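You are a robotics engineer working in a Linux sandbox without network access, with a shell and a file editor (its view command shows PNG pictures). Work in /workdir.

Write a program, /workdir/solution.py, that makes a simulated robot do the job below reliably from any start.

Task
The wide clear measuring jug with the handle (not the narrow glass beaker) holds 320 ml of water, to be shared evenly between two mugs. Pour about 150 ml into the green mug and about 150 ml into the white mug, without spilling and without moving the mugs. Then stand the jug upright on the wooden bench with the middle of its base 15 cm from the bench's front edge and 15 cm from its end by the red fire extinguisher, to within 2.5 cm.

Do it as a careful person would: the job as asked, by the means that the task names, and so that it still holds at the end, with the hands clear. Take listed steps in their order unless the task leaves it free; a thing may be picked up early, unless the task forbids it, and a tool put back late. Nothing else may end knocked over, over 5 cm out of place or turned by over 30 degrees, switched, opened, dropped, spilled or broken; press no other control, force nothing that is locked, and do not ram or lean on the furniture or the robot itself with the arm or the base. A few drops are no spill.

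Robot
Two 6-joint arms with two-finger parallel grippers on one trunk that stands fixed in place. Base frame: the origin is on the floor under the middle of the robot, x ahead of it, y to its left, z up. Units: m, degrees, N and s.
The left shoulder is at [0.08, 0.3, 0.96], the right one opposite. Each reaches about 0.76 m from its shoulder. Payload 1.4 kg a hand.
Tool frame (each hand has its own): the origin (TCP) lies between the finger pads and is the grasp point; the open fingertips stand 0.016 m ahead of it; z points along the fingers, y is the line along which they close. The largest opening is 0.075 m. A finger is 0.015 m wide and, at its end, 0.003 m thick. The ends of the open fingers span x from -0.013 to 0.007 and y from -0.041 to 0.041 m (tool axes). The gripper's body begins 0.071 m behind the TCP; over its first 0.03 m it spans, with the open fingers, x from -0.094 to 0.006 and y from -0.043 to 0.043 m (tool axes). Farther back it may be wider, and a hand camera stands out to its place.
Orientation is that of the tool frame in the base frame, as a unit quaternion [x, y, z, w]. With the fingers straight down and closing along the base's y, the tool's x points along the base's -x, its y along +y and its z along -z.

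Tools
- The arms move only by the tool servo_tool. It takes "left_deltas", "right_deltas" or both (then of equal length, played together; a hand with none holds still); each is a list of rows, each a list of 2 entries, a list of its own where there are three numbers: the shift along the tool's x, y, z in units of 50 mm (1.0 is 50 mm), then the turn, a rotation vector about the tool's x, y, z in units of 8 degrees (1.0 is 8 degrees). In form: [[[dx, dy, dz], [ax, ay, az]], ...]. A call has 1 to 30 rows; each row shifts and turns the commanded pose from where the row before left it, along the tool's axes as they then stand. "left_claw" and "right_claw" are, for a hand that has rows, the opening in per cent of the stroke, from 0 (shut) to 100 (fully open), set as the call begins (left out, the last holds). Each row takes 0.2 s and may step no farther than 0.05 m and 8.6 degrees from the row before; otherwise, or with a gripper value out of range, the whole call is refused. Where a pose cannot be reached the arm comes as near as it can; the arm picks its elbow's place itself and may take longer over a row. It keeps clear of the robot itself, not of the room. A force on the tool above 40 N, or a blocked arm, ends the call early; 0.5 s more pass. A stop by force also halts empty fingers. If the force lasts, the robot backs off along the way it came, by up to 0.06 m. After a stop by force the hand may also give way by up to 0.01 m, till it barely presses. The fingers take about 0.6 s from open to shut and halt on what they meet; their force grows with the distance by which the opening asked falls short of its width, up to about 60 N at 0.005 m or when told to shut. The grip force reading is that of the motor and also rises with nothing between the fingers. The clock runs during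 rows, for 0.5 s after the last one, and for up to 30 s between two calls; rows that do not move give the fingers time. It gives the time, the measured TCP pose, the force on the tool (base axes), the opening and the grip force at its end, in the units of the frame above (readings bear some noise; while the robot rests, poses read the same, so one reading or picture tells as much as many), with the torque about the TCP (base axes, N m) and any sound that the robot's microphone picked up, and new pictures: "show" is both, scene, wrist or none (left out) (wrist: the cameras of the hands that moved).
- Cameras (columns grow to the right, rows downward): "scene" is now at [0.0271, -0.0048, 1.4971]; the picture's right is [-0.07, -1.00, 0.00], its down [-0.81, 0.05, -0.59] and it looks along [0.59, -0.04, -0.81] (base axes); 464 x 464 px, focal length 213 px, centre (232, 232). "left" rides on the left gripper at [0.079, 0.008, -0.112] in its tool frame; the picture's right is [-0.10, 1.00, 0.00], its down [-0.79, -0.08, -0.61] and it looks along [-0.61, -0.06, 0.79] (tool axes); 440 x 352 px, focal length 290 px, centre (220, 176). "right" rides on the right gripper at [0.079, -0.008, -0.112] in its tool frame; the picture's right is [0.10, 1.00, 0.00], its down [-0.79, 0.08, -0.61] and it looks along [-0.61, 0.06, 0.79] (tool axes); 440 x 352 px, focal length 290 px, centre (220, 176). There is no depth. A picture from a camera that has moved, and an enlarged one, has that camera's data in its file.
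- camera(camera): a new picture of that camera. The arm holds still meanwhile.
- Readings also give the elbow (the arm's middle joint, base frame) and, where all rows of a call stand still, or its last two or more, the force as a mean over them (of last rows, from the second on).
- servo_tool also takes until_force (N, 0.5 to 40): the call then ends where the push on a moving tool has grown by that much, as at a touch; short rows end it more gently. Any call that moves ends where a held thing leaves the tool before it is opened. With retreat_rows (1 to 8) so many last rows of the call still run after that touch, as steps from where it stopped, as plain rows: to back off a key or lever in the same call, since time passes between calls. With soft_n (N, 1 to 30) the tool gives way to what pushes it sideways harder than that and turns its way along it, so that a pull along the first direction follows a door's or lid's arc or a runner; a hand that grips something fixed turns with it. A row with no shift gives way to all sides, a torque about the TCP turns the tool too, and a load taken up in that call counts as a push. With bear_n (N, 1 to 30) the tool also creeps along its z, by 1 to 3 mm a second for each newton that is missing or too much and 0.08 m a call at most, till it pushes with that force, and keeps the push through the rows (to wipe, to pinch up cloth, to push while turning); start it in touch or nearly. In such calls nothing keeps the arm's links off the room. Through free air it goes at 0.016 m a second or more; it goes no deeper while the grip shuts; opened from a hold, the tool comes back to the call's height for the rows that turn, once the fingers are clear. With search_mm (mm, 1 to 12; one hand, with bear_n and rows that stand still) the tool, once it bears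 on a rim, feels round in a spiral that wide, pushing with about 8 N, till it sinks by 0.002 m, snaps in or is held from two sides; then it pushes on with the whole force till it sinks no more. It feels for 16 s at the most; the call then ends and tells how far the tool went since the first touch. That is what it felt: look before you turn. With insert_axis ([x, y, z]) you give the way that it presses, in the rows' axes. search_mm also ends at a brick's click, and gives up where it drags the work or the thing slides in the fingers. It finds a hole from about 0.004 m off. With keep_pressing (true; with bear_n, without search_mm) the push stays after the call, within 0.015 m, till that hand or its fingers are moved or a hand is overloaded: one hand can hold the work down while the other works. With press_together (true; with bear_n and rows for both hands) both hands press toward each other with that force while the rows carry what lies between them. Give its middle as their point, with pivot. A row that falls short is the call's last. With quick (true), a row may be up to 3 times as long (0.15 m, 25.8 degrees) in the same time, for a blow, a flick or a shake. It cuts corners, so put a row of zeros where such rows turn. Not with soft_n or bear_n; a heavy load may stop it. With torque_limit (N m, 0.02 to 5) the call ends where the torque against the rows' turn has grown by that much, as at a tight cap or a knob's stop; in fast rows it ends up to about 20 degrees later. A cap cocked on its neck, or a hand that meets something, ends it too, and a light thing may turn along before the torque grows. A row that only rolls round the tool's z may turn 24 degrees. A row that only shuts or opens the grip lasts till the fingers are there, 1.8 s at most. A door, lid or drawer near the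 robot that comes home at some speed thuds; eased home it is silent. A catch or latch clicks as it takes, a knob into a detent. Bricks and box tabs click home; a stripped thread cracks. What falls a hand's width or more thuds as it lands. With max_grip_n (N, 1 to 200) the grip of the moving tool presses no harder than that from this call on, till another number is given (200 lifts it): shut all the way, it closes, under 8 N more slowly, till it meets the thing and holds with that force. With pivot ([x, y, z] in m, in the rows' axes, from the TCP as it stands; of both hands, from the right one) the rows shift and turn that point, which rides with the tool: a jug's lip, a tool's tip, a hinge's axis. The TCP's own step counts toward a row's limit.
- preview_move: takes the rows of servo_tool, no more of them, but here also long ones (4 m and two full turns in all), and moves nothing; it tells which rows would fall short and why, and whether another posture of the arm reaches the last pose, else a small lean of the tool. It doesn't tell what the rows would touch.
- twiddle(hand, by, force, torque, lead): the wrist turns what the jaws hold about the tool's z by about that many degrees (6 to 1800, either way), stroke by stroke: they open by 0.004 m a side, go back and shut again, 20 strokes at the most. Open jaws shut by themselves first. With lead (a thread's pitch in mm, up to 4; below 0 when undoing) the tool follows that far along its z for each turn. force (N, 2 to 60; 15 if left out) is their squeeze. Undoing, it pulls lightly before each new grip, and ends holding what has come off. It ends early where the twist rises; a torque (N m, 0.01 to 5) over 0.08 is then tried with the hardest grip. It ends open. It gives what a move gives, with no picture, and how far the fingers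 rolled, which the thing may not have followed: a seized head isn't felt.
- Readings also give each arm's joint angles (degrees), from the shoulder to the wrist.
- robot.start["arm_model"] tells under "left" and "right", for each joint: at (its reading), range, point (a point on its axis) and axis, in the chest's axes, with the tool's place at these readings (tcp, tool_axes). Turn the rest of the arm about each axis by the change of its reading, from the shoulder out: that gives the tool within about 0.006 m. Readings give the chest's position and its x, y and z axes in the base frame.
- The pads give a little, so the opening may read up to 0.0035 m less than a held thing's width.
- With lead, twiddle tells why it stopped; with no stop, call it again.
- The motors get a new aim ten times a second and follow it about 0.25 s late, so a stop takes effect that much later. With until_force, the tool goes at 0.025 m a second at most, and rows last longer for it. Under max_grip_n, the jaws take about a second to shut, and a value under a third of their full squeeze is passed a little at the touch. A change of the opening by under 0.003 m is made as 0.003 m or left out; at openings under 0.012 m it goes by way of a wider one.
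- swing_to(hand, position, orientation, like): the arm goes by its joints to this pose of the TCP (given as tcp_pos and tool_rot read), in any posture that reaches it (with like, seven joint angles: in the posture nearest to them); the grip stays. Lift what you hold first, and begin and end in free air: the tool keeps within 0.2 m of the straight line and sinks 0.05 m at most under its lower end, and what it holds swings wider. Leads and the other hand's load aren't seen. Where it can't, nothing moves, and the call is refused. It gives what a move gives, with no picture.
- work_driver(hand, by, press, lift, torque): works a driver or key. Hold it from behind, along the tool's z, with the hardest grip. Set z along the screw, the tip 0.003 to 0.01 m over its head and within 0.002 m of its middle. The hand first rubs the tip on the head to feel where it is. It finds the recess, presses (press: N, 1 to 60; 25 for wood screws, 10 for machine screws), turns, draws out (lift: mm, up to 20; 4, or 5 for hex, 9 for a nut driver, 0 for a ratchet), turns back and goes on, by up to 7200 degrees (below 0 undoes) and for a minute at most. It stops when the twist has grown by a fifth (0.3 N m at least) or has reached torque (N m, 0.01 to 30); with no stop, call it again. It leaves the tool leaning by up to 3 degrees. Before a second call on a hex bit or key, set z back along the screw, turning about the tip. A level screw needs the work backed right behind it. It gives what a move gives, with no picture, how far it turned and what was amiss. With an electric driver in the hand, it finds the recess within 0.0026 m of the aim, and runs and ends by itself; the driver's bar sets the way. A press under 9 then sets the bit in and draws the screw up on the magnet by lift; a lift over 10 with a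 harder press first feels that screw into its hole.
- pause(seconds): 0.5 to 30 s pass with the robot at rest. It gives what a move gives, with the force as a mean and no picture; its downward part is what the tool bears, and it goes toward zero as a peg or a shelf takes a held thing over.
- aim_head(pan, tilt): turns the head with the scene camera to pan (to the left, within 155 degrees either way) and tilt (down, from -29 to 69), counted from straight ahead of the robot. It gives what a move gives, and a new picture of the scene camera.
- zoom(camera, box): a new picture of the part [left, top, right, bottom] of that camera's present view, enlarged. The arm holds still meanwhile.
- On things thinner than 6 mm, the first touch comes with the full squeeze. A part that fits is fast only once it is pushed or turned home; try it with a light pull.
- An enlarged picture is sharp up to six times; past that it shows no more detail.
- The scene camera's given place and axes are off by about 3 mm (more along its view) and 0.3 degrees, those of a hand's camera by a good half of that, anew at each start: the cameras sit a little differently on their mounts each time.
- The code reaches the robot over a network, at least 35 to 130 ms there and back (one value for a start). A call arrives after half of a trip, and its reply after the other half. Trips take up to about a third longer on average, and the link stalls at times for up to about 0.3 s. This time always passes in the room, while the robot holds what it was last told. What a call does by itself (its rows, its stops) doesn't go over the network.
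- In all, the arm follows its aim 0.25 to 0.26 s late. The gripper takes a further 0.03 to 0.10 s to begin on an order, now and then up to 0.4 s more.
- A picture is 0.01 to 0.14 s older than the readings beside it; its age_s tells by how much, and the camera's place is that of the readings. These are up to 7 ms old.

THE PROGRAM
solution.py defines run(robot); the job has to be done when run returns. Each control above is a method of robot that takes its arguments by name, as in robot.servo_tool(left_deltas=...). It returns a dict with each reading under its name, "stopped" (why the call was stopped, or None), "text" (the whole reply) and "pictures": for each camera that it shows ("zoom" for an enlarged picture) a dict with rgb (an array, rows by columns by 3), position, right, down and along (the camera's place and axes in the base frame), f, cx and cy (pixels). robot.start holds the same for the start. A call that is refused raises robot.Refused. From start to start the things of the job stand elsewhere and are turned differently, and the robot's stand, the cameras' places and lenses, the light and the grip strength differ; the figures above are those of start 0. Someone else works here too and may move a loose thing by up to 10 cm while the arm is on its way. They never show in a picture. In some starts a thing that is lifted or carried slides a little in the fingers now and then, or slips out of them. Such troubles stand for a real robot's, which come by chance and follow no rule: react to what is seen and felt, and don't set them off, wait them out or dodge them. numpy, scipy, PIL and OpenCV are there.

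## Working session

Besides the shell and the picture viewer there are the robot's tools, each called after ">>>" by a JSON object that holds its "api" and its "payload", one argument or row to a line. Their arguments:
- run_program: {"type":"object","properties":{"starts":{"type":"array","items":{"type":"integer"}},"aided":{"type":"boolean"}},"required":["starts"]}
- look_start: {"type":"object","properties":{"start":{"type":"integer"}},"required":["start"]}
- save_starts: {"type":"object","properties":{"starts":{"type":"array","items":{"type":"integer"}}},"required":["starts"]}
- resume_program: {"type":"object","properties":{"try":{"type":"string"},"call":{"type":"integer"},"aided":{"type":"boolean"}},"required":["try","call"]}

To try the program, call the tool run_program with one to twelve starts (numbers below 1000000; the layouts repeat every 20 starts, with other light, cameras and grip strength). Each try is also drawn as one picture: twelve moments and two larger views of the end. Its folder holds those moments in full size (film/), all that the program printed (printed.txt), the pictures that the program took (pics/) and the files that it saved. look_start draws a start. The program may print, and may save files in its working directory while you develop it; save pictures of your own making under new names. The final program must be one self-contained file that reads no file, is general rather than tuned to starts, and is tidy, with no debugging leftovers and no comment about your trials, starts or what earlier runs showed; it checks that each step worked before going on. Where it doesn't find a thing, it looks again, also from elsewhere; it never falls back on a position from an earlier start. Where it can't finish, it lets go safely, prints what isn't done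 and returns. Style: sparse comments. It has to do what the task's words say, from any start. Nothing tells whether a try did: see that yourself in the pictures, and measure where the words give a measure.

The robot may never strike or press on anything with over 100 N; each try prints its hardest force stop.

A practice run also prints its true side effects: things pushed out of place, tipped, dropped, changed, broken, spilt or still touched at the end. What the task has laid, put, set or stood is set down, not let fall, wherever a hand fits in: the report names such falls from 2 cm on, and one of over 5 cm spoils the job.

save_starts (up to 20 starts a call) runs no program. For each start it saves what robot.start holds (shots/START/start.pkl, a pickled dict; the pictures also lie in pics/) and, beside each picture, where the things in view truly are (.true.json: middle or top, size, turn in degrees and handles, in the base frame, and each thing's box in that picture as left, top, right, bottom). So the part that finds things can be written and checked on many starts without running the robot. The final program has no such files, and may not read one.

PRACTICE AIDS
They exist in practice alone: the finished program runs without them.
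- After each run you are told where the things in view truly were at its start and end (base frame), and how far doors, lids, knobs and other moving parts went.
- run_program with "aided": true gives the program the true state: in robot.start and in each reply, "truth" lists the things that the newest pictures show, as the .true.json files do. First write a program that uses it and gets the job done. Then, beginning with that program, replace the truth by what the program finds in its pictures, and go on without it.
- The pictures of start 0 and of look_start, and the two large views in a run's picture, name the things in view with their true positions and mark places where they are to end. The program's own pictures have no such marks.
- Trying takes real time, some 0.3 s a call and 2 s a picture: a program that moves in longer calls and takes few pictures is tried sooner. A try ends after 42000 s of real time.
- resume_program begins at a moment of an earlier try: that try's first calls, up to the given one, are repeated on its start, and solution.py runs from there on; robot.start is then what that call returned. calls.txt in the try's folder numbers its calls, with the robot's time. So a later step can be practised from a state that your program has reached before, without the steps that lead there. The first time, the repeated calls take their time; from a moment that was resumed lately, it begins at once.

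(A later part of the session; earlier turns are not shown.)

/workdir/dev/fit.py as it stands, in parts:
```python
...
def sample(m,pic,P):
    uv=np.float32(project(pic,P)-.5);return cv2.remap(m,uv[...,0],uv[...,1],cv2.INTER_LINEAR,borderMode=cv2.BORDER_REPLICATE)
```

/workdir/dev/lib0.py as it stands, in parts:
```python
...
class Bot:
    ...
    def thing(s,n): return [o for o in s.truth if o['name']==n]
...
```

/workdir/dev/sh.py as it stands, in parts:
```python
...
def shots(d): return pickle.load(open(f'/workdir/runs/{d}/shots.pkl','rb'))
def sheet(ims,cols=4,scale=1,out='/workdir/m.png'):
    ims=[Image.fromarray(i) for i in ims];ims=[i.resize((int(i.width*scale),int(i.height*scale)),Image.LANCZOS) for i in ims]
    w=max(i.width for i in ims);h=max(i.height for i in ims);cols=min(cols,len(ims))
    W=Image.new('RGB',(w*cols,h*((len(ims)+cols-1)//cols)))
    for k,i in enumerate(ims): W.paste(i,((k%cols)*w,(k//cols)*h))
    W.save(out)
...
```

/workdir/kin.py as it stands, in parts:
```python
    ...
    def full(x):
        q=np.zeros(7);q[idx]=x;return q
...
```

```bash
cd /workdir; cat > dev/t8.py <<'E'
import sys,time,pickle;sys.path.insert(0,'/workdir/dev')
from fit import *;from sh import *
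ims=[]
for d in ('010_start1','010_start2','010_start10','010_start14'):
  S=shots(d);be=[o for o in S[0]['truth'] if o['name']=='wash bench'][0]['top'];c=np.array([be[0]-.31,be[1]-.56])
  pic=[s for s in S if s['tag']=='corner'][0]['pic']
  x,y=np.meshgrid(c[0]+np.linspace(.3,-.1,400),c[1]+np.linspace(.35,-.1,450),indexing='ij')
  im=sample(pic['rgb'],pic,np.stack([x,y,0*x+.86],-1));print(im[290:345:2,200:330].mean(1).mean(1).round());im[300,::6]=(0,255,0);im[::6,350]=(0,255,0);ims.append(im)
for d in ('010_start1','010_start2','010_start10','010_start14'):
  ims.append([s for s in shots(d) if s['tag']=='bench'][0]['pic']['rgb'])
for d in ('010_start1','010_start2','010_start10'):
  ims.append([s for s in shots(d) if s['tag']=='rpre'][0]['pic']['rgb'])
ims.append([s for s in shots(d) if s['tag']=='rat'][0]['pic']['rgb'])
sheet(ims,4)
E
python3 dev/t8.py
```

```text
[100. 100.  98.  96.  84.  70.  70.  71.  73.  74.  74.  74.  73.  73.
  60.  61.  63.  65.  70.  72.  73.  62.  66.  73.  72.  72.  72.  71.]
[94. 92. 90. 89. 81. 64. 66. 66. 68. 69. 69. 68. 68. 68. 51. 55. 58. 59.
 64. 67. 68. 67. 60. 67. 67. 66. 66. 66.]
[95. 95. 91. 76. 68. 69. 69. 70. 71. 72. 72. 71. 70. 70. 55. 57. 57. 58.
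 62. 63. 65. 65. 68. 70. 72. 72. 72. 72.]
[95. 95. 95. 93. 92. 87. 66. 67. 67. 68. 70. 71. 72. 70. 71. 60. 59. 61.
 64. 66. 70. 63. 61. 70. 69. 69. 69. 69.]
```

View /workdir/m.png

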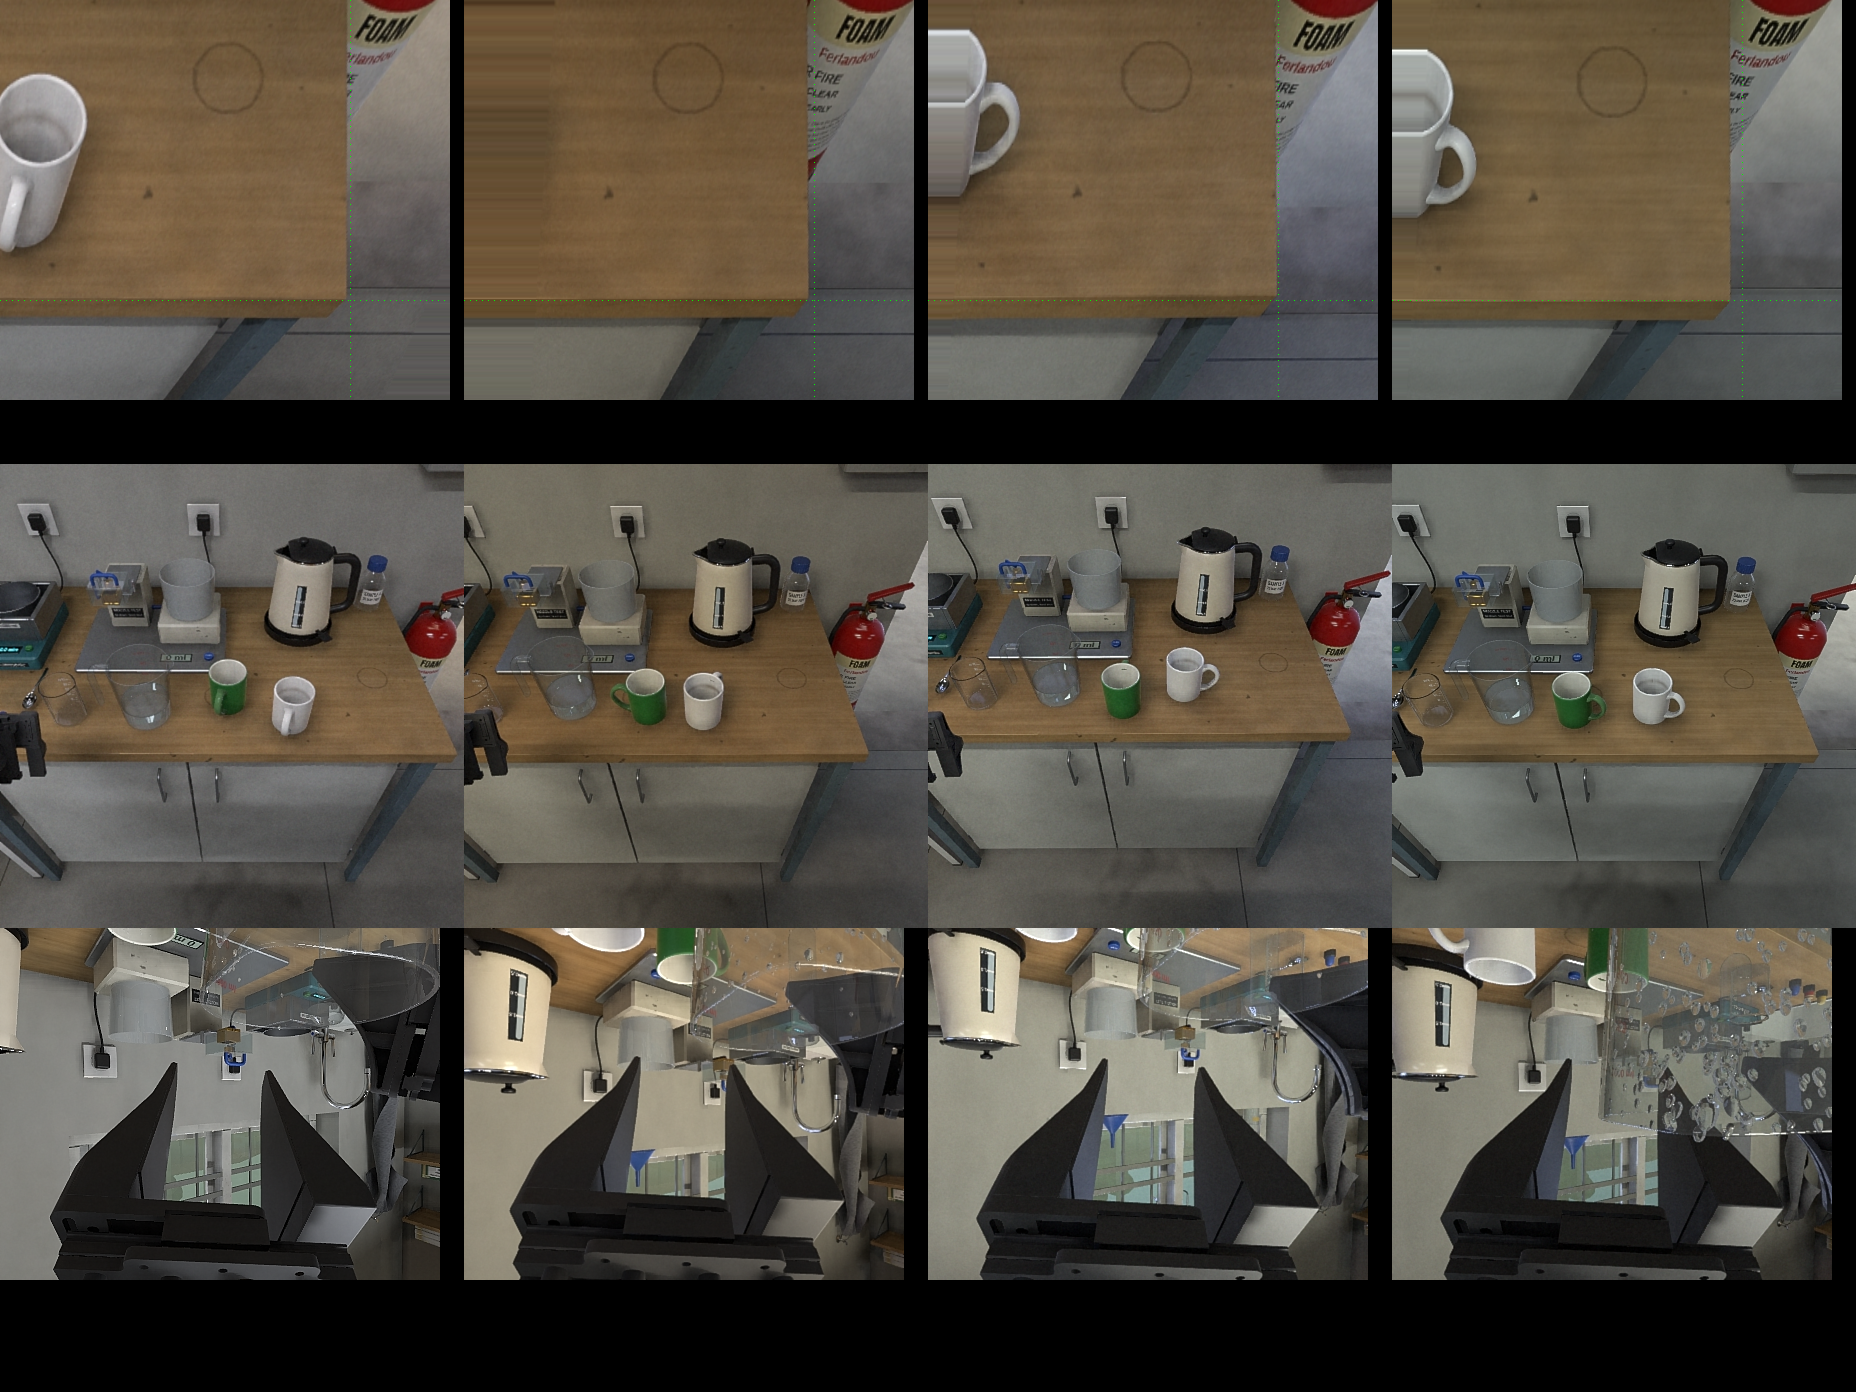

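```bash
cd /workdir
mkdir -p src; cat > src/a_see.py <<'E'
"""Share the jug's water between two mugs, then stand the jug near the bench's corner.

The left hand pours, holding the jug by its handle. The corner is beyond its reach, so the
right hand then takes the jug over by the rim. Units: m, degrees, ml.
"""
import cv2
import numpy as np
from scipy.spatial.transform import Rotation

UP = np.array([0.0, 0.0, 1.0])
ZERO = np.zeros(3)


class Trouble(Exception):
    """A step that could not be done."""


def rot(axis, degrees):
    return Rotation.from_euler(axis, degrees, degrees=True).as_matrix()


def turn(vector):
    return Rotation.from_rotvec(vector, degrees=True).as_matrix()


def rotvec(R):
    return Rotation.from_matrix(R).as_rotvec(degrees=True)


def tilt_of(R):
    return np.degrees(np.arccos(np.clip(R[2, 2], -1, 1)))


def yaw_of(R):
    return np.degrees(np.arctan2(R[1, 0], R[0, 0]))


def ring(radius, angle, z):
    """Points round the z axis; angle 0 is -y and 90 is +x."""
    radius, angle, z = np.broadcast_arrays(radius, np.radians(angle), z)
    return np.stack([radius * np.sin(angle), -radius * np.cos(angle), z], -1)


# ---- Shapes. Origins lie in the middle of the base; the jug's spout is at -y, its handle at +y.

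JUG_HEIGHT = 0.1436
JUG_MIDDLE = np.array([0, 0, 0.1])
LIP = np.array([0, -0.07, 0.1445])
MUG_HEIGHT, MUG_RADIUS, MUG_BORE, MUG_FLOOR = 0.095, 0.039, 0.035, 0.005
MUG_ML_PER_M = np.pi * MUG_BORE ** 2 * 1e6


def jug_wall(angle, z, offset=0.0):
    spout = np.exp(-(((angle + 180) % 360 - 180) / 17.4) ** 2)
    flare = 0.0111 * np.clip((z - 0.11) / (JUG_HEIGHT - 0.11), 0, 1)
    return ring(0.0501 + 0.069 * z + spout * flare + offset, angle, z)


def jug_scale():
    """Points on the red ticks and figures."""
    points = []
    for i, z in enumerate((0.1214, 0.1084, 0.0953, 0.0813, 0.0673, 0.0521)):
        points += [(a, z) for a in np.arange(68.6, 78 if i % 2 else 85, 2.66)]
        if i % 2 == 0:
            figures = np.arange(89.3, 101 if i else 111, 3.55)
            points += [(a, z + dz) for a in figures for dz in (-0.0014, 0.0014)]
    return jug_wall(*np.array(points).T, -0.0008)


JUG_RIM = jug_wall(np.r_[-180:-30:6, -30:30:4, 30:180:6], JUG_HEIGHT, -0.0015)
JUG_SCALE = jug_scale()
JUG_SKIN = jug_wall(*np.meshgrid(np.r_[-180:180:10], np.linspace(0, JUG_HEIGHT, 15))).reshape(-1, 3)


def facing(eye, radius):
    """The angle that faces each eye, and how far from it a cylinder's outline lies."""
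    x, y = eye[:, :1], eye[:, 1:2]
    half = np.arccos(np.clip(radius / np.hypot(x, y), -1, 1))
    return np.degrees(np.arctan2(x, -y)), np.degrees(half)


def jug_lines(eye):
    """What an eye sees of the jug: (kind of evidence, points, weight)."""
    face, half = facing(eye, 0.0501 + 0.069 * eye[:, 2:])
    z, bar = np.linspace(0.012, 0.11, 14), np.linspace(0.045, 0.112, 10)
    width = 0.005 + 0.0069 * np.minimum(abs((eye[:, 1:2] - 0.095) / eye[:, :1]), 1)
    lines = [("bright", JUG_RIM, 1.2), ("red", JUG_SCALE, 1.0),
             ("edge", ring(0.0477, face + np.linspace(-70, 70, 16), 0.0037), 0.2)]
    for side in (-1, 1):
        lines.append(("edge", jug_wall(face + side * half, z), 0.25))
        lines.append(("dark", ring(0.0919 + 0.03 * bar + side * width, 180, bar), 0.15))
    return lines


def mug_lines(eye):
    face, half = facing(eye, MUG_RADIUS)
    z, arc = np.linspace(0.012, 0.088, 14), np.linspace(-70, 70, 16)
    return [("bright", ring(0.0373, np.r_[0:360:10], 0.0934), 0.5),
            ("step", ring(MUG_RADIUS, face + half, z), 0.4),
            ("step", ring(MUG_RADIUS, face - half, z), 0.4),
            ("step", ring(0.0374, face + arc, 0.0016), 0.4),
            ("step", ring(0.0383, face + 180 + arc, 0.0941), 0.4)]


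# ---- Pictures

DIRECTIONS = 12
BLURS = (7, 3.5, 1.6, 0.5)


def blur(image, sigma):
    return cv2.GaussianBlur(image, (0, 0), sigma)


def in_noise_units(values):
    return values / (1.48 * np.median(abs(values)) + 1e-3)


def line_filters():
    y, x = np.mgrid[-11:12, -11:12]
    for a in np.arange(DIRECTIONS) * np.pi / DIRECTIONS:
        across = (x * np.cos(a) + y * np.sin(a)) / 1.1
        along = (y * np.cos(a) - x * np.sin(a)) / 4
        bell = np.exp(-(across ** 2 + along ** 2) / 2)
        ridge, step = (1 - across ** 2) * bell, across * bell
        ridge -= bell * ridge.sum() / bell.sum()
        yield np.float32(ridge / np.linalg.norm(ridge)), np.float32(step / np.linalg.norm(step))


RIDGE_FILTERS, STEP_FILTERS = zip(*line_filters())


class View:
    """A picture with its camera, and the fitting of shapes to it."""

    def __init__(self, picture):
        self.rgb = np.float32(picture["rgb"])
        self.position = np.array(picture["position"], float)
        self.axes = np.array([picture[k] for k in ("right", "down", "along")], float)
        self.f, self.centre = picture["f"], np.array([picture["cx"], picture["cy"]], float)
        self.cues, self.levels = None, {}

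    def project(self, points):
        q = (points - self.position) @ self.axes.T
        return self.centre + self.f * q[..., :2] / q[..., 2:]

    def sample(self, image, points):
        uv = np.float32(self.project(points) - 0.5)
        return cv2.remap(np.float32(image), uv[..., 0], uv[..., 1], cv2.INTER_LINEAR)

    def colour(self, name):
        r, g, b = blur(self.rgb, 0.8).transpose(2, 0, 1)
        wood = (r > 1.4 * b) & (r > 1.05 * g) & (g > 1.08 * b)
        if name == "wood":
            return wood
        if name == "green":
            return (g > 1.2 * r) & (g > 1.2 * b)
        high, low = np.max([r, g, b], 0), np.min([r, g, b], 0)
        return (low > 0.68 * high) & (low > 1.1 * np.median(g[wood] if wood.any() else g))

    def find_cues(self):
        """Per direction, how much each pixel looks like a line; faint lines count as strong ones."""
        def directed(image, filters):
            return in_noise_units(np.stack([cv2.filter2D(image, -1, k) for k in filters]))

        r, g, b = self.rgb.transpose(2, 0, 1)
        grey, red = (r + g + b) / 3, r - 2 * g + b
        ridge, step = directed(grey, RIDGE_FILTERS), directed(grey, STEP_FILTERS) ** 2
        power = ridge ** 2 + step
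        busy = blur(power.mean(0), 2.5)
        line = ridge ** 2 / (ridge ** 2 + 6 + 0.7 * busy)
        step += 0.3 * (directed(red, STEP_FILTERS) ** 2 + directed(r - b, STEP_FILTERS) ** 2)
        red = blur(red, 0.8) + 128 - cv2.medianBlur(np.uint8(np.clip(red + 128, 0, 255)), 15)
        red = np.maximum(in_noise_units(red), 0) ** 2
        return {"bright": line * (ridge > 0), "dark": line * (ridge < 0), "red": [red / (red + 20)],
                "edge": power / (power + 8 + 1.5 * busy),
                "step": step / (step + 10 + 4 * blur(step.mean(0), 2.5))}

    def evidence(self, kind, level):
        if (kind, level) not in self.levels:
            self.cues = self.cues or self.find_cues()
            s = BLURS[level]
            maps = [np.pad(blur(m, s) - blur(m, 2.5 * s + 4), 2) for m in self.cues[kind]]
            self.levels[kind, level] = np.float32(np.vstack(maps) * np.sqrt(1 + s * s / 2))
        return self.levels[kind, level]

    def score(self, shape, origins, turns, level):
        """How well the picture bears out the shape at each of many poses."""
        height, width = self.rgb.shape[:2]
        A = np.float32(self.axes @ turns).transpose(0, 2, 1)
        shift = np.float32((origins - self.position) @ self.axes.T)[:, None]
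        total = 0
        for kind, points, weight in shape(np.einsum("nji,nj->ni", turns, self.position - origins)):
            q = np.float32(points) @ A + shift
            u, v = (self.centre[i] + 1.5 + self.f * q[..., i] / q[..., 2] for i in (0, 1))
            normal = np.arctan2(-np.gradient(u, axis=1), np.gradient(v, axis=1))
            layer = 0 if kind == "red" else np.round(normal * DIRECTIONS / np.pi) % DIRECTIONS
            u, v = np.clip(u, 0, width + 3), np.clip(v, 0, height + 3) + layer * (height + 4)
            values = cv2.remap(self.evidence(kind, level), np.float32(u), np.float32(v), cv2.INTER_LINEAR)
            total = total + weight * values.mean(1)
        return total

    def fit(self, shape, origin, R, shift, swing, trust=0.004):
        """The best pose near a guess that may be off by shift and swing: origin, turn, score."""
        rng = np.random.default_rng(0)
        spread = np.r_[shift * np.ones(3), swing * np.ones(3)]

        def poses(x):
            turns = turn(x[:, 3:] * spread[3:]) @ R
            return origin + (R - turns) @ JUG_MIDDLE + x[:, :3] * spread[:3], turns

        def pixels(x):
            origins, turns = poses(x)
            probes = np.r_[JUG_RIM[::22], [ZERO]]
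            return self.project(origins[:, None] + probes @ turns.transpose(0, 2, 1)).reshape(len(x), -1)

        def merit(x, level):
            return self.score(shape, *poses(x), level) - trust * (x * x).sum(1)

        seeds = np.r_[[np.zeros(6)], rng.normal(size=(12000, 6))]
        seeds = seeds[np.argsort(-merit(seeds, 0))[:400]]
        spots, unused = pixels(seeds), np.ones(len(seeds), bool)
        J = (pixels(0.1 * np.eye(6)) - pixels(-0.1 * np.eye(6))) / 0.2
        starts = [np.zeros(6)]
        while unused.any() and len(starts) < 10:
            i = np.argmax(unused)
            unused &= abs(spots - spots[i]).max(1) > 18
            starts.append(seeds[i])

        def climb(mean, reach, levels):
            cover = np.linalg.inv(J @ J.T / reach ** 2 + 2 * np.eye(6))
            for level in levels:
                x = np.r_[[mean], rng.multivariate_normal(mean, cover, 200)]
                step = x[np.argsort(-merit(x, level))[:20]] - mean
                mean, cover = mean + step.mean(0), 0.4 * cover + 0.6 * step.T @ step / 20
            return mean

        tops = np.array([climb(x, 9, [1] * 4 + [2] * 4 + [3] * 4) for x in starts])
        best = tops[np.argmax(merit(tops, 3))]
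        tops = np.array([best] + [climb(best, 4, [2] * 2 + [3] * 9) for _ in range(3)])
        origins, turns = poses(tops[[np.argmax(merit(tops, 3))]])
        return origins[0], turns[0], self.score(shape, origins, turns, 3)[0]

    def mug_colour(self, name, origins):
        """The share of each place's wall that has the colour, less that of its surroundings."""
        face, half = facing(self.position - origins, MUG_RADIUS)
        angle, z = (v.ravel() for v in np.meshgrid(np.linspace(-50, 50, 5), (0.02, 0.045, 0.07)))
        mask, origins = self.colour(name), origins[:, None]
        wall = self.sample(mask, origins + ring(MUG_RADIUS, face + angle, z)).mean(1)
        beside = self.sample(mask, origins + ring(0.056, face + half * np.where(angle > 0, 1, -1), z))
        return wall - beside.mean(1)

    def likely_places(self, shape, height, colour=None):
        """The best few places on the bench for an upright thing."""
        x, y = np.mgrid[0.42:0.82:0.004, -0.5:0.6:0.004].reshape(2, -1)
        places = np.c_[x, y, np.full(len(x), height)]
        merit = self.score(shape, places, np.tile(np.eye(3), (len(x), 1, 1)), 2)
        if colour:
            merit += self.mug_colour(colour, places)
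        for _ in range(4):
            best = places[np.argmax(merit)]
            merit[np.linalg.norm(places - best, axis=1) < 0.035] = -np.inf
            yield best

    def water_in(self, mug):
        """Millilitres by the bluish line on the mug's far wall; None where none shows."""
        eye = self.position - mug
        z = np.arange(0.076, 0.02, -0.00025)
        points = ring(MUG_BORE, facing(eye[None], MUG_BORE)[0] + np.linspace(135, 225, 61), z[:, None])
        at_rim = points + (eye - points) * (MUG_HEIGHT - points[..., 2:]) / (eye[2] - points[..., 2:])
        seen = np.hypot(at_rim[..., 0], at_rim[..., 1]) < MUG_BORE - 0.002
        r, g, b = np.log(self.sample(self.rgb, mug + points) + 1).transpose(2, 0, 1)
        cue = 1.5 * (g + b - 2 * r) - g
        cue = cv2.blur(cue, (1, 4))
        rise = np.where(seen[8:], cue[8:] - cue[:-8], np.nan)
        rows = np.isfinite(rise).sum(1) >= 12
        if not rows.any():
            return None
        strength = np.nanpercentile(rise[rows], 35, axis=1)
        self.strength = strength.max()
        if strength.max() < 0.1:
            return None
        return (z[4:-4][rows][np.argmax(strength)] - MUG_FLOOR) * MUG_ML_PER_M

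    def top_down(self, image, xs, ys, height):
        x, y = np.meshgrid(xs, ys, indexing="ij")
        return self.sample(image, np.stack([x, y, np.full_like(x, height)], -1))

    def rough_corner(self, height):
        """The near right corner of the largest stretch of wood."""
        xs, ys = np.arange(0.3, 0.85, 0.004), np.arange(-0.8, 0.5, 0.004)
        wood = np.uint8(self.top_down(self.colour("wood"), xs, ys, height) > 0.5)
        wood = cv2.morphologyEx(wood, cv2.MORPH_OPEN, np.ones((3, 3)))
        count, labels, stats, _ = cv2.connectedComponentsWithStats(wood)
        if count < 2:
            return None
        i, j = np.nonzero(labels == 1 + np.argmax(stats[1:, cv2.CC_STAT_AREA]))
        return np.array([np.percentile(xs[i], 1), np.percentile(ys[j], 0.5), height])

    def bench_edges(self, rough):
        """The front edge as x(y) and the right end as y(x), each a line; None where unclear."""
        def line(across, along, rise):
            found = across[np.argmax(rise, 0)]
            keep = abs(found - np.median(found)) < 0.012
            for _ in range(3):
                if keep.mean() < 0.5:
                    return None
                fitted = np.polyfit(along[keep], found[keep], 1)
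                keep = abs(found - np.polyval(fitted, along)) < 0.003
            return fitted

        wood, near = np.float32(self.colour("wood")), np.arange(-0.05, 0.07, 0.001)
        xs, ys = rough[0] + near, rough[1] + np.arange(0.05, 0.3, 0.002)
        light = cv2.blur(self.top_down(self.rgb.mean(2), xs, ys, rough[2]), (9, 1))
        inside = self.top_down(wood, xs, ys, rough[2])
        front = line(xs[2:-2], ys, (light[4:] - light[:-4]) * inside[:-4] * inside[4:])
        xs, ys = rough[0] + np.arange(0.04, 0.24, 0.002), rough[1] + near
        inside = cv2.blur(self.top_down(wood, xs, ys, rough[2]).T, (1, 9))
        end = line(ys[4:-4], xs, inside[8:] - inside[:-8])
        return None if front is None or end is None else (front, end)
E
cat > dev/t9.py <<'E'
import sys,time,pickle;sys.path[:0]=['/workdir/dev','/workdir/src']
from a_see import *;from sh import *
np.set_printoptions(precision=1,suppress=True,linewidth=170)
def mugc(m):
    ya=np.radians(m['yaw']); M=np.array(m['centre'])-0.019*np.array([np.cos(ya),np.sin(ya),0]); M[2]=0.86; return M
for d in ('010_start1','010_start2','010_start10','010_start14'):
  S=shots(d);T=S[0]['truth'];Ms=sorted([mugc(m) for m in T if m['name']=='mug'],key=lambda m:-m[1])
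  j=[o for o in T if o['name']=='measuring jug'][0];O=np.array(j['centre'])-[0,.0153,0];O[2]=.86
  be=[o for o in T if o['name']=='wash bench'][0]['top'];c=np.array([be[0]-.31,be[1]-.56,.86])
  g=lambda t:View([s for s in S if s['tag']==t][0]['pic'])
  v=g('bench');t=time.time()
  for sh,col,P in((jug_lines,None,O),(mug_lines,'green',Ms[0]),(mug_lines,'white',Ms[1])):
    L=np.array(list(v.likely_places(sh,.86,col)))
    print(d,col,[((p-P)[:2]*1000).round().tolist() for p in L],(v.score(sh,L,np.tile(np.eye(3),(4,1,1)),2)*100).round(),(v.mug_colour(col,L)*100).round() if col else '')
  r=v.rough_corner(.86);f,e=g('corner').bench_edges(r)
  print('  corner',(r-c)*1000,'%.1f %.1f'%((np.polyval(f,c[1]+.15)-c[0])*1000,(np.polyval(e,c[0]+.15)-c[1])*1000),np.degrees([f[0],e[0]]),'%.1fs'%(time.time()-t))
  out=[]
  for s in S:
    if s['tag'][:-1] in('mug','final','level','empty','full') and (d[-2:]!='14' or s['tag'][0]=='m'):
        v=View(s['pic']);i=int(s['tag'][-1]);o,_,sc=v.fit(mug_lines,Ms[i],np.eye(3),.012,.01);w=v.water_in(o)
        out.append('%s %.2f c%.2f %s %.2f'%(s['tag'],sc,v.mug_colour(('green','white')[i],o[None])[0],w and round(w),v.strength))
  print(' | '.join(out))
E
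python3 dev/t9.py
```

```text
010_start1 None [[6.0, 4.0], [182.0, -644.0], [38.0, 20.0], [186.0, -92.0]] [82. 42. 39. 31.] 
010_start1 green [[6.0, 1.0], [-50.0, -131.0], [42.0, 1.0], [-30.0, 1.0]] [71. 84. 12. 10.] [100.   0.  67.  49.]
010_start1 white [[2.0, 2.0], [38.0, -6.0], [78.0, -14.0], [134.0, 138.0]] [84. 17. 13.  5.] [100. 100. 100. 100.]
  corner [-12. -50.   0.] 1.7 3.2 [0.1 0.1] 1.6s
mug0 0.85 c1.00 None 0.07 | mug1 0.94 c1.00 None 0.03 | empty0 0.83 c1.00 None 0.03 | level0 0.85 c1.00 187 0.45 | empty1 0.92 c1.00 None 0.04 | level1 0.92 c1.00 116 0.28 | full0 0.62 c0.67 187 0.48 | full1 0.18 c0.67 75 0.28 | final0 0.85 c1.00 187 0.47 | final1 0.94 c1.00 116 0.41
010_start2 None [[1.0, 7.0], [157.0, -649.0], [197.0, -673.0], [-51.0, -189.0]] [78. 53. 37. 36.] 
010_start2 green [[6.0, 5.0], [-10.0, -111.0], [42.0, 13.0], [42.0, 49.0]] [62. 82. 13.  5.] [97.  0. 67. 53.]
010_start2 white [[4.0, 4.0], [88.0, -4.0], [44.0, 4.0], [104.0, 132.0]] [82. 19. 12. 16.] [100.  99. 100.  87.]
  corner [-16. -74.   0.] 2.0 -120.0 [ 0.1 -0. ] 1.4s
mug0 0.82 c0.80 None 0.04 | mug1 0.93 c1.00 None 0.04 | empty0 0.82 c0.80 None 0.03 | level0 0.82 c0.80 170 0.47 | empty1 0.94 c1.00 None 0.04 | level1 0.92 c1.00 143 0.38 | full0 0.77 c0.10 170 0.56 | full1 0.51 c0.67 None 0.10 | final0 0.82 c0.80 170 0.55 | final1 0.92 c0.99 143 0.51
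010_start10 None [[0.0, 1.0], [160.0, -651.0], [44.0, -583.0], [36.0, 17.0]] [71. 50. 33. 32.] 
010_start10 green [[4.0, 0.0], [40.0, 8.0], [52.0, -132.0], [-32.0, -12.0]] [73. 13. 72.  8.] [100.  67.   0.  39.]
010_start10 white [[2.0, 1.0], [54.0, -3.0], [30.0, 145.0], [102.0, -447.0]] [72. 16. 10. 18.] [ 87. 100.  96.  87.]
  corner [-18. -36.   0.] 3.1 2.4 [-0.8  0.2] 1.4s
mug0 0.86 c1.00 None 0.04 | mug1 0.94 c0.73 None 0.04 | empty0 0.87 c1.00 None 0.04 | level0 0.87 c1.00 183 0.49 | empty1 0.95 c0.81 None 0.05 | level1 0.95 c0.80 112 0.39 | full0 0.85 c0.60 184 0.58 | full1 0.62 c0.80 112 0.51 | final0 0.88 c1.00 183 0.59 | final1 0.96 c0.80 112 0.49
010_start14 None [[1.0, 10.0], [161.0, -650.0], [57.0, -586.0], [-19.0, -150.0]] [91. 50. 40. 34.] 
010_start14 green [[3.0, 6.0], [39.0, 14.0], [11.0, -158.0], [27.0, -26.0]] [66. 15. 76.  2.] [78. 67.  0. 43.]
010_start14 white [[-2.0, 6.0], [102.0, -422.0], [134.0, -438.0], [70.0, -2.0]] [76. 17. 17. 17.] [ 87. 100. 100. 100.]
  corner [-16. -48.   0.] -1.2 12.2 [-0.2  0.1] 1.4s
mug0 0.74 c0.87 None 0.04 | mug1 0.86 c0.87 None 0.04
```

```bash
cd /workdir; python3 - <<'E'
s=open('src/a_see.py').read()
s=s.replace('''        i, j = np.nonzero(labels == 1 + np.argmax(stats[1:, cv2.CC_STAT_AREA]))
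        return np.array([np.percentile(xs[i], 1), np.percentile(ys[j], 0.5), height])
''','''        wood = labels == 1 + np.argmax(stats[1:, cv2.CC_STAT_AREA])
        front = np.argmax(wood.sum(1) > 0.6 * wood.sum(1).max())
        return np.array([xs[front], np.median(ys[np.argmax(wood[front:front + 25], 1)]), height])
''').replace('''        self.strength = strength.max()
        if strength.max() < 0.1:''','''        if strength.max() < 0.15:''')
open('src/a_see.py','w').write(s)
s=open('dev/t9.py').read().replace('v.strength','0');open('dev/t9.py','w').write(s)
E
python3 dev/t9.py | grep corner
cat > src/b_do.py <<'E'


# ---- Arms

ROW_TIME = 0.2


class Dropped(Trouble):
    """The jug is not, or no longer, between the fingers."""


def tool(azimuth, pitch):
    """Fingers pointing that way and that far down, closing on a level line."""
    return rot("z", azimuth) @ rot("y", pitch + 90)


def eased(rows):
    return (1 - np.cos(np.pi * np.arange(1, rows + 1) / rows)) / 2


class Arm:
    def __init__(self, robot, side, park):
        self.robot, self.side, self.park = robot, side, park
        self.read(robot.start)
        self.aim = self.R
        self.hold = None

    def read(self, reply):
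        self.p = np.array(reply[self.side + "_tcp_pos"], float)
        self.R = Rotation.from_quat(reply[self.side + "_tool_rot"]).as_matrix()
        self.width = reply[self.side + "_width"]

    def rows(self, poses):
        """Rows through the poses, keeping the lead that the command has over the soft arm."""
        lead, p, aim, rows = self.aim @ self.R.T, self.p, self.aim, []
        for next_p, next_R in poses:
            next_aim = lead @ next_R
            rows.append([(aim.T @ (next_p - p) / 0.05).tolist(), (rotvec(aim.T @ next_aim) / 8).tolist()])
            p, aim = next_p, next_aim
        return rows, aim

    def follow(self, poses, claw=None, **options):
        """Runs through the poses, one to a row; tells whether it came to the end."""
        rows, aim = self.rows(poses)
        options[self.side + "_deltas"] = rows
        if claw is not None:
            options[self.side + "_claw"] = claw
        reply = self.robot.servo_tool(**options)
        self.read(reply)
        self.aim = self.R if reply["stopped"] else aim
        if self.hold and self.width < 0.0012:
            self.hold = None
            raise Dropped("the jug left the %s hand" % self.side)
        return not reply["stopped"]

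    def line(self, p, R, speed, spin, pivot=ZERO):
        start, end, swing = self.p + self.R @ pivot, p + R @ pivot, rotvec(R @ self.R.T)
        length = max(np.linalg.norm(end - start), np.linalg.norm(p - self.p))
        seconds = 1.6 * max(length / speed, np.linalg.norm(swing) / spin)
        steps = eased(min(int(seconds / ROW_TIME) + 2, 30))
        turns = [turn(swing * t) @ self.R for t in steps]
        return [(start + (end - start) * t - Q @ pivot, Q) for t, Q in zip(steps, turns)]

    def move(self, p, R, speed=0.2, spin=40, pivot=ZERO, **options):
        return self.follow(self.line(np.array(p, float), R, speed, spin, pivot), **options)

    def reach(self, p, R, speed=0.2, **options):
        """Moves, and makes up for what the arm fell short by."""
        for _ in range(3):
            if not self.move(p, R, speed, **options):
                raise Trouble("the %s arm met something" % self.side)
            if np.linalg.norm(self.p - p) < 0.002:
                break

    def grip(self, opening, **options):
        self.follow([(self.p, self.R)] * 7, claw=opening, **options)

    def jug(self):
        """Where the held jug is by the readings and the last sight of it."""
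        return self.p + self.R @ self.hold[0], self.R @ self.hold[1]

    def note_jug(self, origin, R):
        self.hold = self.R.T @ (origin - self.p), self.R.T @ R

    def pose_for(self, point, place, R):
        """The tool's pose that brings a point of the held jug to a place, with the jug turned so."""
        turned = R @ self.hold[1].T
        return place - R @ point - turned @ self.hold[0], turned

    def carry(self, point, place, R, speed=0.08, spin=16):
        return self.move(*self.pose_for(point, place, R), speed, spin, self.hold[0] + self.hold[1] @ point)


# ---- The job

SHARE = 150
BENCH_GUESS = 0.86
HANDLE_GRIP = np.array([0.004, 0.0955, 0.106]), tool(0, 10)
RIM_GRIP = rot("z", 60) @ [0.006, -0.057, 0.125], rot("z", 60) @ rot("x", 3.7) @ tool(0, 38)
LEFT_AT_TILT = np.array([[320, 245, 170, 131, 85, 47, 23, 8, 2], [58, 62, 66.9, 69.9, 73.7, 77.2, 80, 82, 84]])


def tilt_leaving(ml):
    return np.interp(-ml, -LEFT_AT_TILT[0], LEFT_AT_TILT[1])


class Job:
    def __init__(self, robot):
        self.robot = robot
        self.left = Arm(robot, "left", ([0.36, 0.36, 1.04], tool(5, 20)))
        self.right = Arm(robot, "right", ([0.28, -0.58, 1.05], tool(-50, 30)))
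        self.bench, self.mugs, self.water = BENCH_GUESS, {}, {}

    def aim_head(self, pan, tilt):
        self.head = View(self.robot.aim_head(pan=pan, tilt=tilt)["pictures"]["scene"])

    def look(self, point, half_width):
        """An enlarged picture that takes in so much to each side of a point."""
        size = len(self.head.rgb)
        depth = (point - self.head.position) @ self.head.axes[2]
        half = int(np.clip(self.head.f * half_width / depth, size / 12 + 1, size / 2))
        u, v = (int(c) for c in np.clip(self.head.project(point), half, size - half))
        box = [u - half, v - half, u + half, v + half]
        return View(self.robot.zoom(camera="scene", box=box)["pictures"]["zoom"])

    def overview(self):
        return self.look(np.array([0.6, 0.0, self.bench]), 0.56)

    def find_mug(self, colour):
        def fitted(guess):
            view = self.look(guess + 0.06 * UP, 0.14)
            place, _, score = view.fit(mug_lines, guess, np.eye(3), 0.01, 0.01)
            if score > 0.5 and view.mug_colour(colour, place[None])[0] > 0.4:
                self.mugs[colour] = place
                return view

        view = fitted(self.mugs[colour]) if colour in self.mugs else None
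        if view is None:
            places = self.overview().likely_places(mug_lines, self.bench, colour)
            view = next(filter(None, map(fitted, places)), None)
        if view is None:
            raise Trouble("the %s mug was not found" % colour)
        return view

    def find_jug(self, guess=None):
        """The pose of the jug where it stands."""
        def fitted(place, R, swing):
            view = self.look(place + 0.07 * UP, 0.15)
            origin, R, score = view.fit(jug_lines, place, R, [0.01, 0.01, 0.003], [0.3, 0.3, swing])
            return score > 0.9 and (origin, rot("z", yaw_of(R)))

        found = guess and fitted(*guess, 8)
        if not found:
            places = self.overview().likely_places(jug_lines, self.bench)
            found = next(filter(None, (fitted(p, np.eye(3), 25) for p in places)), None)
        if not found:
            raise Trouble("the jug was not found standing on the bench")
        return found

    def find_goal(self):
        rough = self.overview().rough_corner(self.bench)
        edges = rough is not None and self.look(rough + [0.12, 0.12, 0], 0.26).bench_edges(rough)
        if not edges:
            raise Trouble("the bench's corner was not found")
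        front, end = edges
        xy = np.linalg.solve([[1, -front[0]], [-end[0], 1]], [front[1] + 0.15, end[1] + 0.15])
        return np.r_[xy, self.bench]

    def survey(self):
        for arm in (self.left, self.right):
            arm.move(*arm.park, speed=0.3, spin=50)
        for pan, tilt in ((0, 48), (-12, 42), (12, 52)):
            self.aim_head(pan, tilt)
            try:
                self.mugs = {}
                for colour in ("green", "white"):
                    self.find_mug(colour)
                self.bench = np.mean([mug[2] for mug in self.mugs.values()])
                self.goal, self.stand = self.find_goal(), self.find_jug()
                return
            except Trouble as trouble:
                last = trouble
        raise last

    def sight(self, arm, shift=0.008, swing=2.5):
        """Corrects the held jug's pose by a picture."""
        origin, R = arm.jug()
        view = self.look(origin + R @ [0, -0.02, 0.09], 0.15)
        origin, R, score = view.fit(jug_lines, origin, R, shift, swing, 0.01)
        if score < 0.45:
            origin, R, score = view.fit(jug_lines, *arm.jug(), 0.02, 7)
        if score >= 0.45:
            arm.note_jug(origin, R)
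        return score >= 0.45

    def hand_error(self, arm, origin, R, error):
        """By the hand's camera, the motion (shift, turn) from the tool's read pose to its true one."""
        view = View(self.robot.camera(camera=arm.side)["pictures"][arm.side])
        back = error[1].T
        guess = arm.p + back @ (origin - arm.p - error[0]), back @ R
        seen, seen_R, score = view.fit(jug_lines, *guess, 0.012, 3, 0.008)
        if score < 0.45:
            return None
        twist = R @ seen_R.T
        return origin + twist @ (arm.p - seen) - arm.p, twist

    def take_by_handle(self):
        arm, error = self.left, (ZERO, np.eye(3))

        def go(back, up, pitch, speed):
            origin, R = self.stand
            place = origin + R @ (HANDLE_GRIP[0] + [-back, 0, up])
            arm.reach(place - error[0], error[1].T @ R @ tool(0, pitch), speed, claw=40)

        for _ in range(5):
            for back, up, pitch in ((0.12, 0.03, 30), (0.08, 0.0, 10)):
                go(back, up, pitch, 0.15)
                before, self.stand = self.stand, self.find_jug(self.stand)
                if np.linalg.norm(before[0] - self.stand[0]) > 0.012:
                    break
                error = self.hand_error(arm, *self.stand, error) or error
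            else:
                go(0.06, 0, 10, 0.06)
                go(0, 0, 10, 0.05)
                arm.grip(0)
                if 0.007 < arm.width < 0.014:
                    arm.note_jug(*self.stand)
                    return
                arm.grip(40)
            arm.move(arm.p - 0.06 * arm.R[:, 2] + 0.01 * UP, arm.R, 0.08)
            self.stand = self.find_jug(self.stand)
        raise Trouble("the jug's handle could not be gripped")

    def lift(self):
        arm, (origin, R) = self.left, self.stand
        arm.move(arm.p + 0.065 * UP, R @ rot("y", -5) @ rot("x", -3) @ R.T @ arm.R, 0.05)
        self.sight(arm, 0.012, 4)
        arm.carry(ZERO, origin + 0.06 * UP, R, 0.06)
        arm.carry(ZERO, np.r_[min(origin[0], 0.58), origin[1], self.bench + 0.125], rot("z", -5))
        self.sight(arm)

    def lip_place(self, colour, R, gap):
        """The lowest place of the lip over a mug that keeps the jug clear of mugs and bench."""
        mug, skin = self.mugs[colour], (JUG_SKIN - LIP) @ R.T
        behind, height = np.cross(UP, R[:, 0]), 0.02
        for _ in range(2):
            lip = mug + behind * (0.014 + 0.2 * min(height, 0.055))
            room = np.full(len(skin), 0.015 - MUG_HEIGHT)
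            for other in self.mugs.values():
                out = np.linalg.norm((lip + skin - other)[:, :2], axis=1)
                room = np.maximum(room, np.interp(out, [0.046, 0.085, 0.11], [0, -0.027, -0.095]))
            height = np.max(room - skin[:, 2]) + gap
        return lip + (MUG_HEIGHT + height) * UP

    def pour(self, colour):
        arm = self.left
        self.find_mug(colour)
        mug = self.mugs[colour]
        yaw = np.clip(np.degrees(np.arctan2(mug[1] - 0.3, mug[0] - 0.06)) + 12, -30, -5)
        full = 320 - sum(self.water.values())
        brink = tilt_leaving(full) - 2

        def pose(tilt, gap):
            R = rot("z", yaw) @ rot("x", tilt)
            return LIP, self.lip_place(colour, R, gap), R

        def tip(tilt, gap, seconds):
            origin, R = arm.jug()
            first = tilt_of(R)
            now, plan = (arm.p, arm.R), arm.pose_for(*pose(first, gap))
            shift, swing = now[0] - plan[0], rotvec(now[1] @ plan[1].T)
            poses = []
            for t in eased(int(seconds / ROW_TIME)):
                p, R = arm.pose_for(*pose(first + (tilt - first) * t, gap))
                rest = max(0, 1 - 2.5 * t)
                poses.append((p + shift * rest, turn(swing * rest) @ R))
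            return arm.follow(poses)

        arm.carry(*pose(brink - 22, 0.05))
        self.sight(arm, 0.012, 3)
        tip(brink - 14, 0.03, 2)
        self.sight(arm)
        self.find_mug(colour)
        tip(brink - 6, 0.015, 2)
        self.sight(arm)
        tilt = tilt_leaving(full - SHARE)
        for _ in range(3):
            tip(tilt, 0.012, 6)
            reached = tilt_of(arm.jug()[1])
            self.robot.pause(seconds=0.5)
            tip(reached - 16, 0.025, 1.6)
            self.robot.pause(seconds=1.0)
            view = self.find_mug(colour)
            ml = view.water_in(self.mugs[colour])
            print(colour, "mug: %s ml at a tilt of %.1f" % (ml, reached))
            self.water[colour] = ml or 100
            if self.water[colour] > SHARE - 8:
                break
            tilt = reached + tilt_leaving(full - SHARE) - tilt_leaving(full - self.water[colour])
        arm.carry(*pose(tilt - 30, 0.05))

    def take_by_rim(self, origin, R):
        arm, error = self.right, (ZERO, np.eye(3))
        place, turned = origin + R @ RIM_GRIP[0], R @ RIM_GRIP[1]
        ahead = np.cross(turned[:, 1], UP)

        def go(back, up, speed):
            arm.reach(place - back * ahead + up * UP - error[0], error[1].T @ turned, speed, claw=60)

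        go(0.11, 0.06, 0.2)
        go(0.10, 0.01, 0.1)
        error = self.hand_error(arm, origin, R, error) or error
        go(0.10, 0.01, 0.1)
        error = self.hand_error(arm, origin, R, error) or error
        go(0.08, 0.06, 0.1)
        go(0.024, 0.06, 0.1)
        go(0, 0, 0.05)
        arm.grip(0, max_grip_n=35)
        if arm.width < 0.0015:
            raise Trouble("the jug's rim could not be gripped")
        arm.note_jug(origin, R)

    def hand_over(self):
        left, R = self.left, rot("z", -30)
        left.carry(ZERO, np.array([0.50, 0.02, self.bench + 0.14]), R, 0.1, 25)
        for _ in range(2):
            left.carry(ZERO, np.array([0.38, 0.0, self.bench + 0.1]), R, 0.1, 25)
            self.sight(left, 0.012, 3)
        self.right.move([0.30, -0.28, 1.14], tool(10, 38), 0.25, claw=60)
        self.take_by_rim(*left.jug())
        left.hold = None
        left.grip(40)
        left.move(left.p - 0.07 * left.R[:, 2], left.R, 0.06)
        left.move(*left.park)
        self.sight(self.right)

    def set_down(self):
        arm, R, goal = self.right, rot("z", -60), self.goal
        arm.carry(ZERO, np.r_[0.40, goal[1], self.bench + 0.125], R, 0.15, 30)
        arm.carry(ZERO, goal + 0.11 * UP, R, 0.15, 30)
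        self.sight(arm, 0.012, 3)
        arm.carry(ZERO, goal + 0.03 * UP, R)
        self.sight(arm)
        for _ in range(8):
            gap = arm.jug()[0][2] - self.bench
            if gap < 0.001:
                break
            arm.carry(ZERO, goal + max(gap - 0.012, -0.003) * UP, R, 0.04)
        arm.hold = None
        arm.grip(45)
        arm.move(arm.p + [-0.01, 0, 0.07], arm.R, 0.06)
        arm.move(*arm.park)
        self.stand = self.find_jug((goal, R))
        print("jug: %.0f mm from its place" % (1000 * np.linalg.norm((self.stand[0] - goal)[:2])))

    def do(self):
        self.survey()
        self.take_by_handle()
        self.lift()
        for colour in ("green", "white"):
            self.pour(colour)
        self.hand_over()
        self.set_down()


def run(robot):
    Job(robot).do()
E
cat > dev/harness.py <<'E'


# ======== dev harness
import pickle as _pk, time as _tm, traceback as _tb
np.set_printoptions(precision=1, suppress=True, linewidth=200)
_LOG, _FITS, _OUT, _ST = [], [], open('dbg.txt', 'w'), {'time': 0, 'truth': None, 'n': 0}
def _say(*a):
    print('%3d %6.1f' % (_ST['n'], _ST['time']), *a, file=_OUT, flush=True)
class _Robot:
    def __init__(s, r): s._r, s.start, s.Refused = r, r.start, r.Refused
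    def __getattr__(s, name):
        def call(**k):
            r = getattr(s._r, name)(**k); _ST['n'] += 1; _ST['time'] = r.get('time', _ST['time'])
            if r.get('pictures') and r.get('truth'): _ST['truth'] = r['truth']
            _LOG.append((name, k, {a: b for a, b in r.items() if a not in ('arm_model', 'pictures')}))
            if r.get('stopped'): _say('STOPPED', r['stopped']); print('STOPPED', _ST['n'], r['stopped'])
            t = r.get('text', '')
            for l in t.splitlines():
                if any(w in l.lower() for w in ('sound', 'short', 'heard', 'thud', 'click', 'reach')): _say('TEXT', l[:200])
            return r
        return call
def _wrap(cls, name, after):
    f = getattr(cls, name)
    def g(s, *a, **k):
        r = f(s, *a, **k); after(s, r, *a, **k); return r
    setattr(cls, name, g)
def _fit(v, r, shape, origin, R, *a):
    import sys
    who = [sys._getframe(i).f_code.co_name for i in (2, 3, 4)]
    T = _ST['truth'] or []; tr = ''
    if shape is jug_lines:
        j = [o for o in T if o['name'] == 'measuring jug']
        if j: tr = 'TRUE dc %s tilt %s' % ((r[0] + r[1] @ [0, .0153, .0725] - j[0]['centre']) * 1000, j[0]['tilt'])
    _say('FIT', '<'.join(who), shape.__name__[:3], 'score %.2f' % r[2], 'at', r[0] * 1000, 'moved', (r[0] + r[1] @ LIP - origin - R @ LIP) * 1000, rotvec(r[1] @ R.T), 'tilt %.1f yaw %.1f' % (tilt_of(r[1]), yaw_of(r[1])), tr)
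    _FITS.append(dict(n=_ST['n'], who=who, shape=shape.__name__, pic=dict(rgb=np.uint8(v.rgb), position=v.position, right=v.axes[0], down=v.axes[1], along=v.axes[2], f=v.f, cx=v.centre[0], cy=v.centre[1]), guess=(origin, R), args=a, fit=r, truth=T))
def _follow(arm, r, poses, **k):
    x = ''
    if arm.hold:
        o, R = arm.jug(); x = 'tilt %.1f base z %.0f' % (tilt_of(R), (o[2] - _JOB[0].bench) * 1000)
        if tilt_of(R) > 20:
            m = min(_JOB[0].mugs.values(), key=lambda m: np.linalg.norm((m - o - R @ LIP)[:2])); x += ' lip %s' % ((o + R @ LIP - m - MUG_HEIGHT * UP) * 1000)
    _say(arm.side, len(poses), 'err', (arm.p - poses[-1][0]) * 1000, rotvec(arm.R @ poses[-1][1].T), 'w %.4f' % arm.width, x)
_JOB = []
_wrap(View, 'fit', _fit); _wrap(Arm, 'follow', _follow)
_wrap(Job, '__init__', lambda s, r, *a: _JOB.append(s))
_wrap(Job, 'hand_error', lambda s, r, *a: _say('HANDERR', r and (r[0] * 1000, rotvec(r[1]))))
_wrap(View, 'water_in', lambda s, r, *a: _say('WATER', r))
_wrap(Job, 'find_goal', lambda s, r: _say('GOAL', r * 1000))
_run = run
def run(robot):
    r = _Robot(robot); _ST['truth'] = robot.start.get('truth'); t = _tm.process_time()
    try:
        _run(r)
    except Exception:
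        _tb.print_exc(); _say(_tb.format_exc())
    try:
        j = _JOB[0]
        v = j.look(np.mean(list(j.mugs.values()), 0) + [0, -.03, 0], .2)
        _FITS.append(dict(n=_ST['n'], who=['puddle'], pic=dict(rgb=np.uint8(v.rgb))))
        print('FINAL', [(c, j.find_mug(c).water_in(j.mugs[c])) for c in ('green', 'white')], 'time', _ST['time'], 'cpu %.0f' % (_tm.process_time() - t))
    except Exception:
        _tb.print_exc()
    _pk.dump(dict(log=_LOG, fits=_FITS, start={a: b for a, b in robot.start.items() if a != 'pictures'}), open('dbg.pkl', 'wb'))
E
cat > build.sh <<'E'
cd /workdir; cat src/a_see.py src/b_do.py > solution.py; [ "$1" = dev ] && cat dev/harness.py >> solution.py; python3 -c "import ast;ast.parse(open('solution.py').read())"
E
sh build.sh dev
```

```text
  corner [-16.   6.   0.] 1.9 3.2 [-0.1  0.1] 1.3s
  corner [-16.   6.   0.] 1.8 5.7 [-0.5  0.3] 1.2s
  corner [-18.   4.   0.] 3.3 2.4 [-1.   0.2] 1.3s
  corner [-16.  16.   0.] -1.2 12.2 [-0.3  0.1] 1.2s
```

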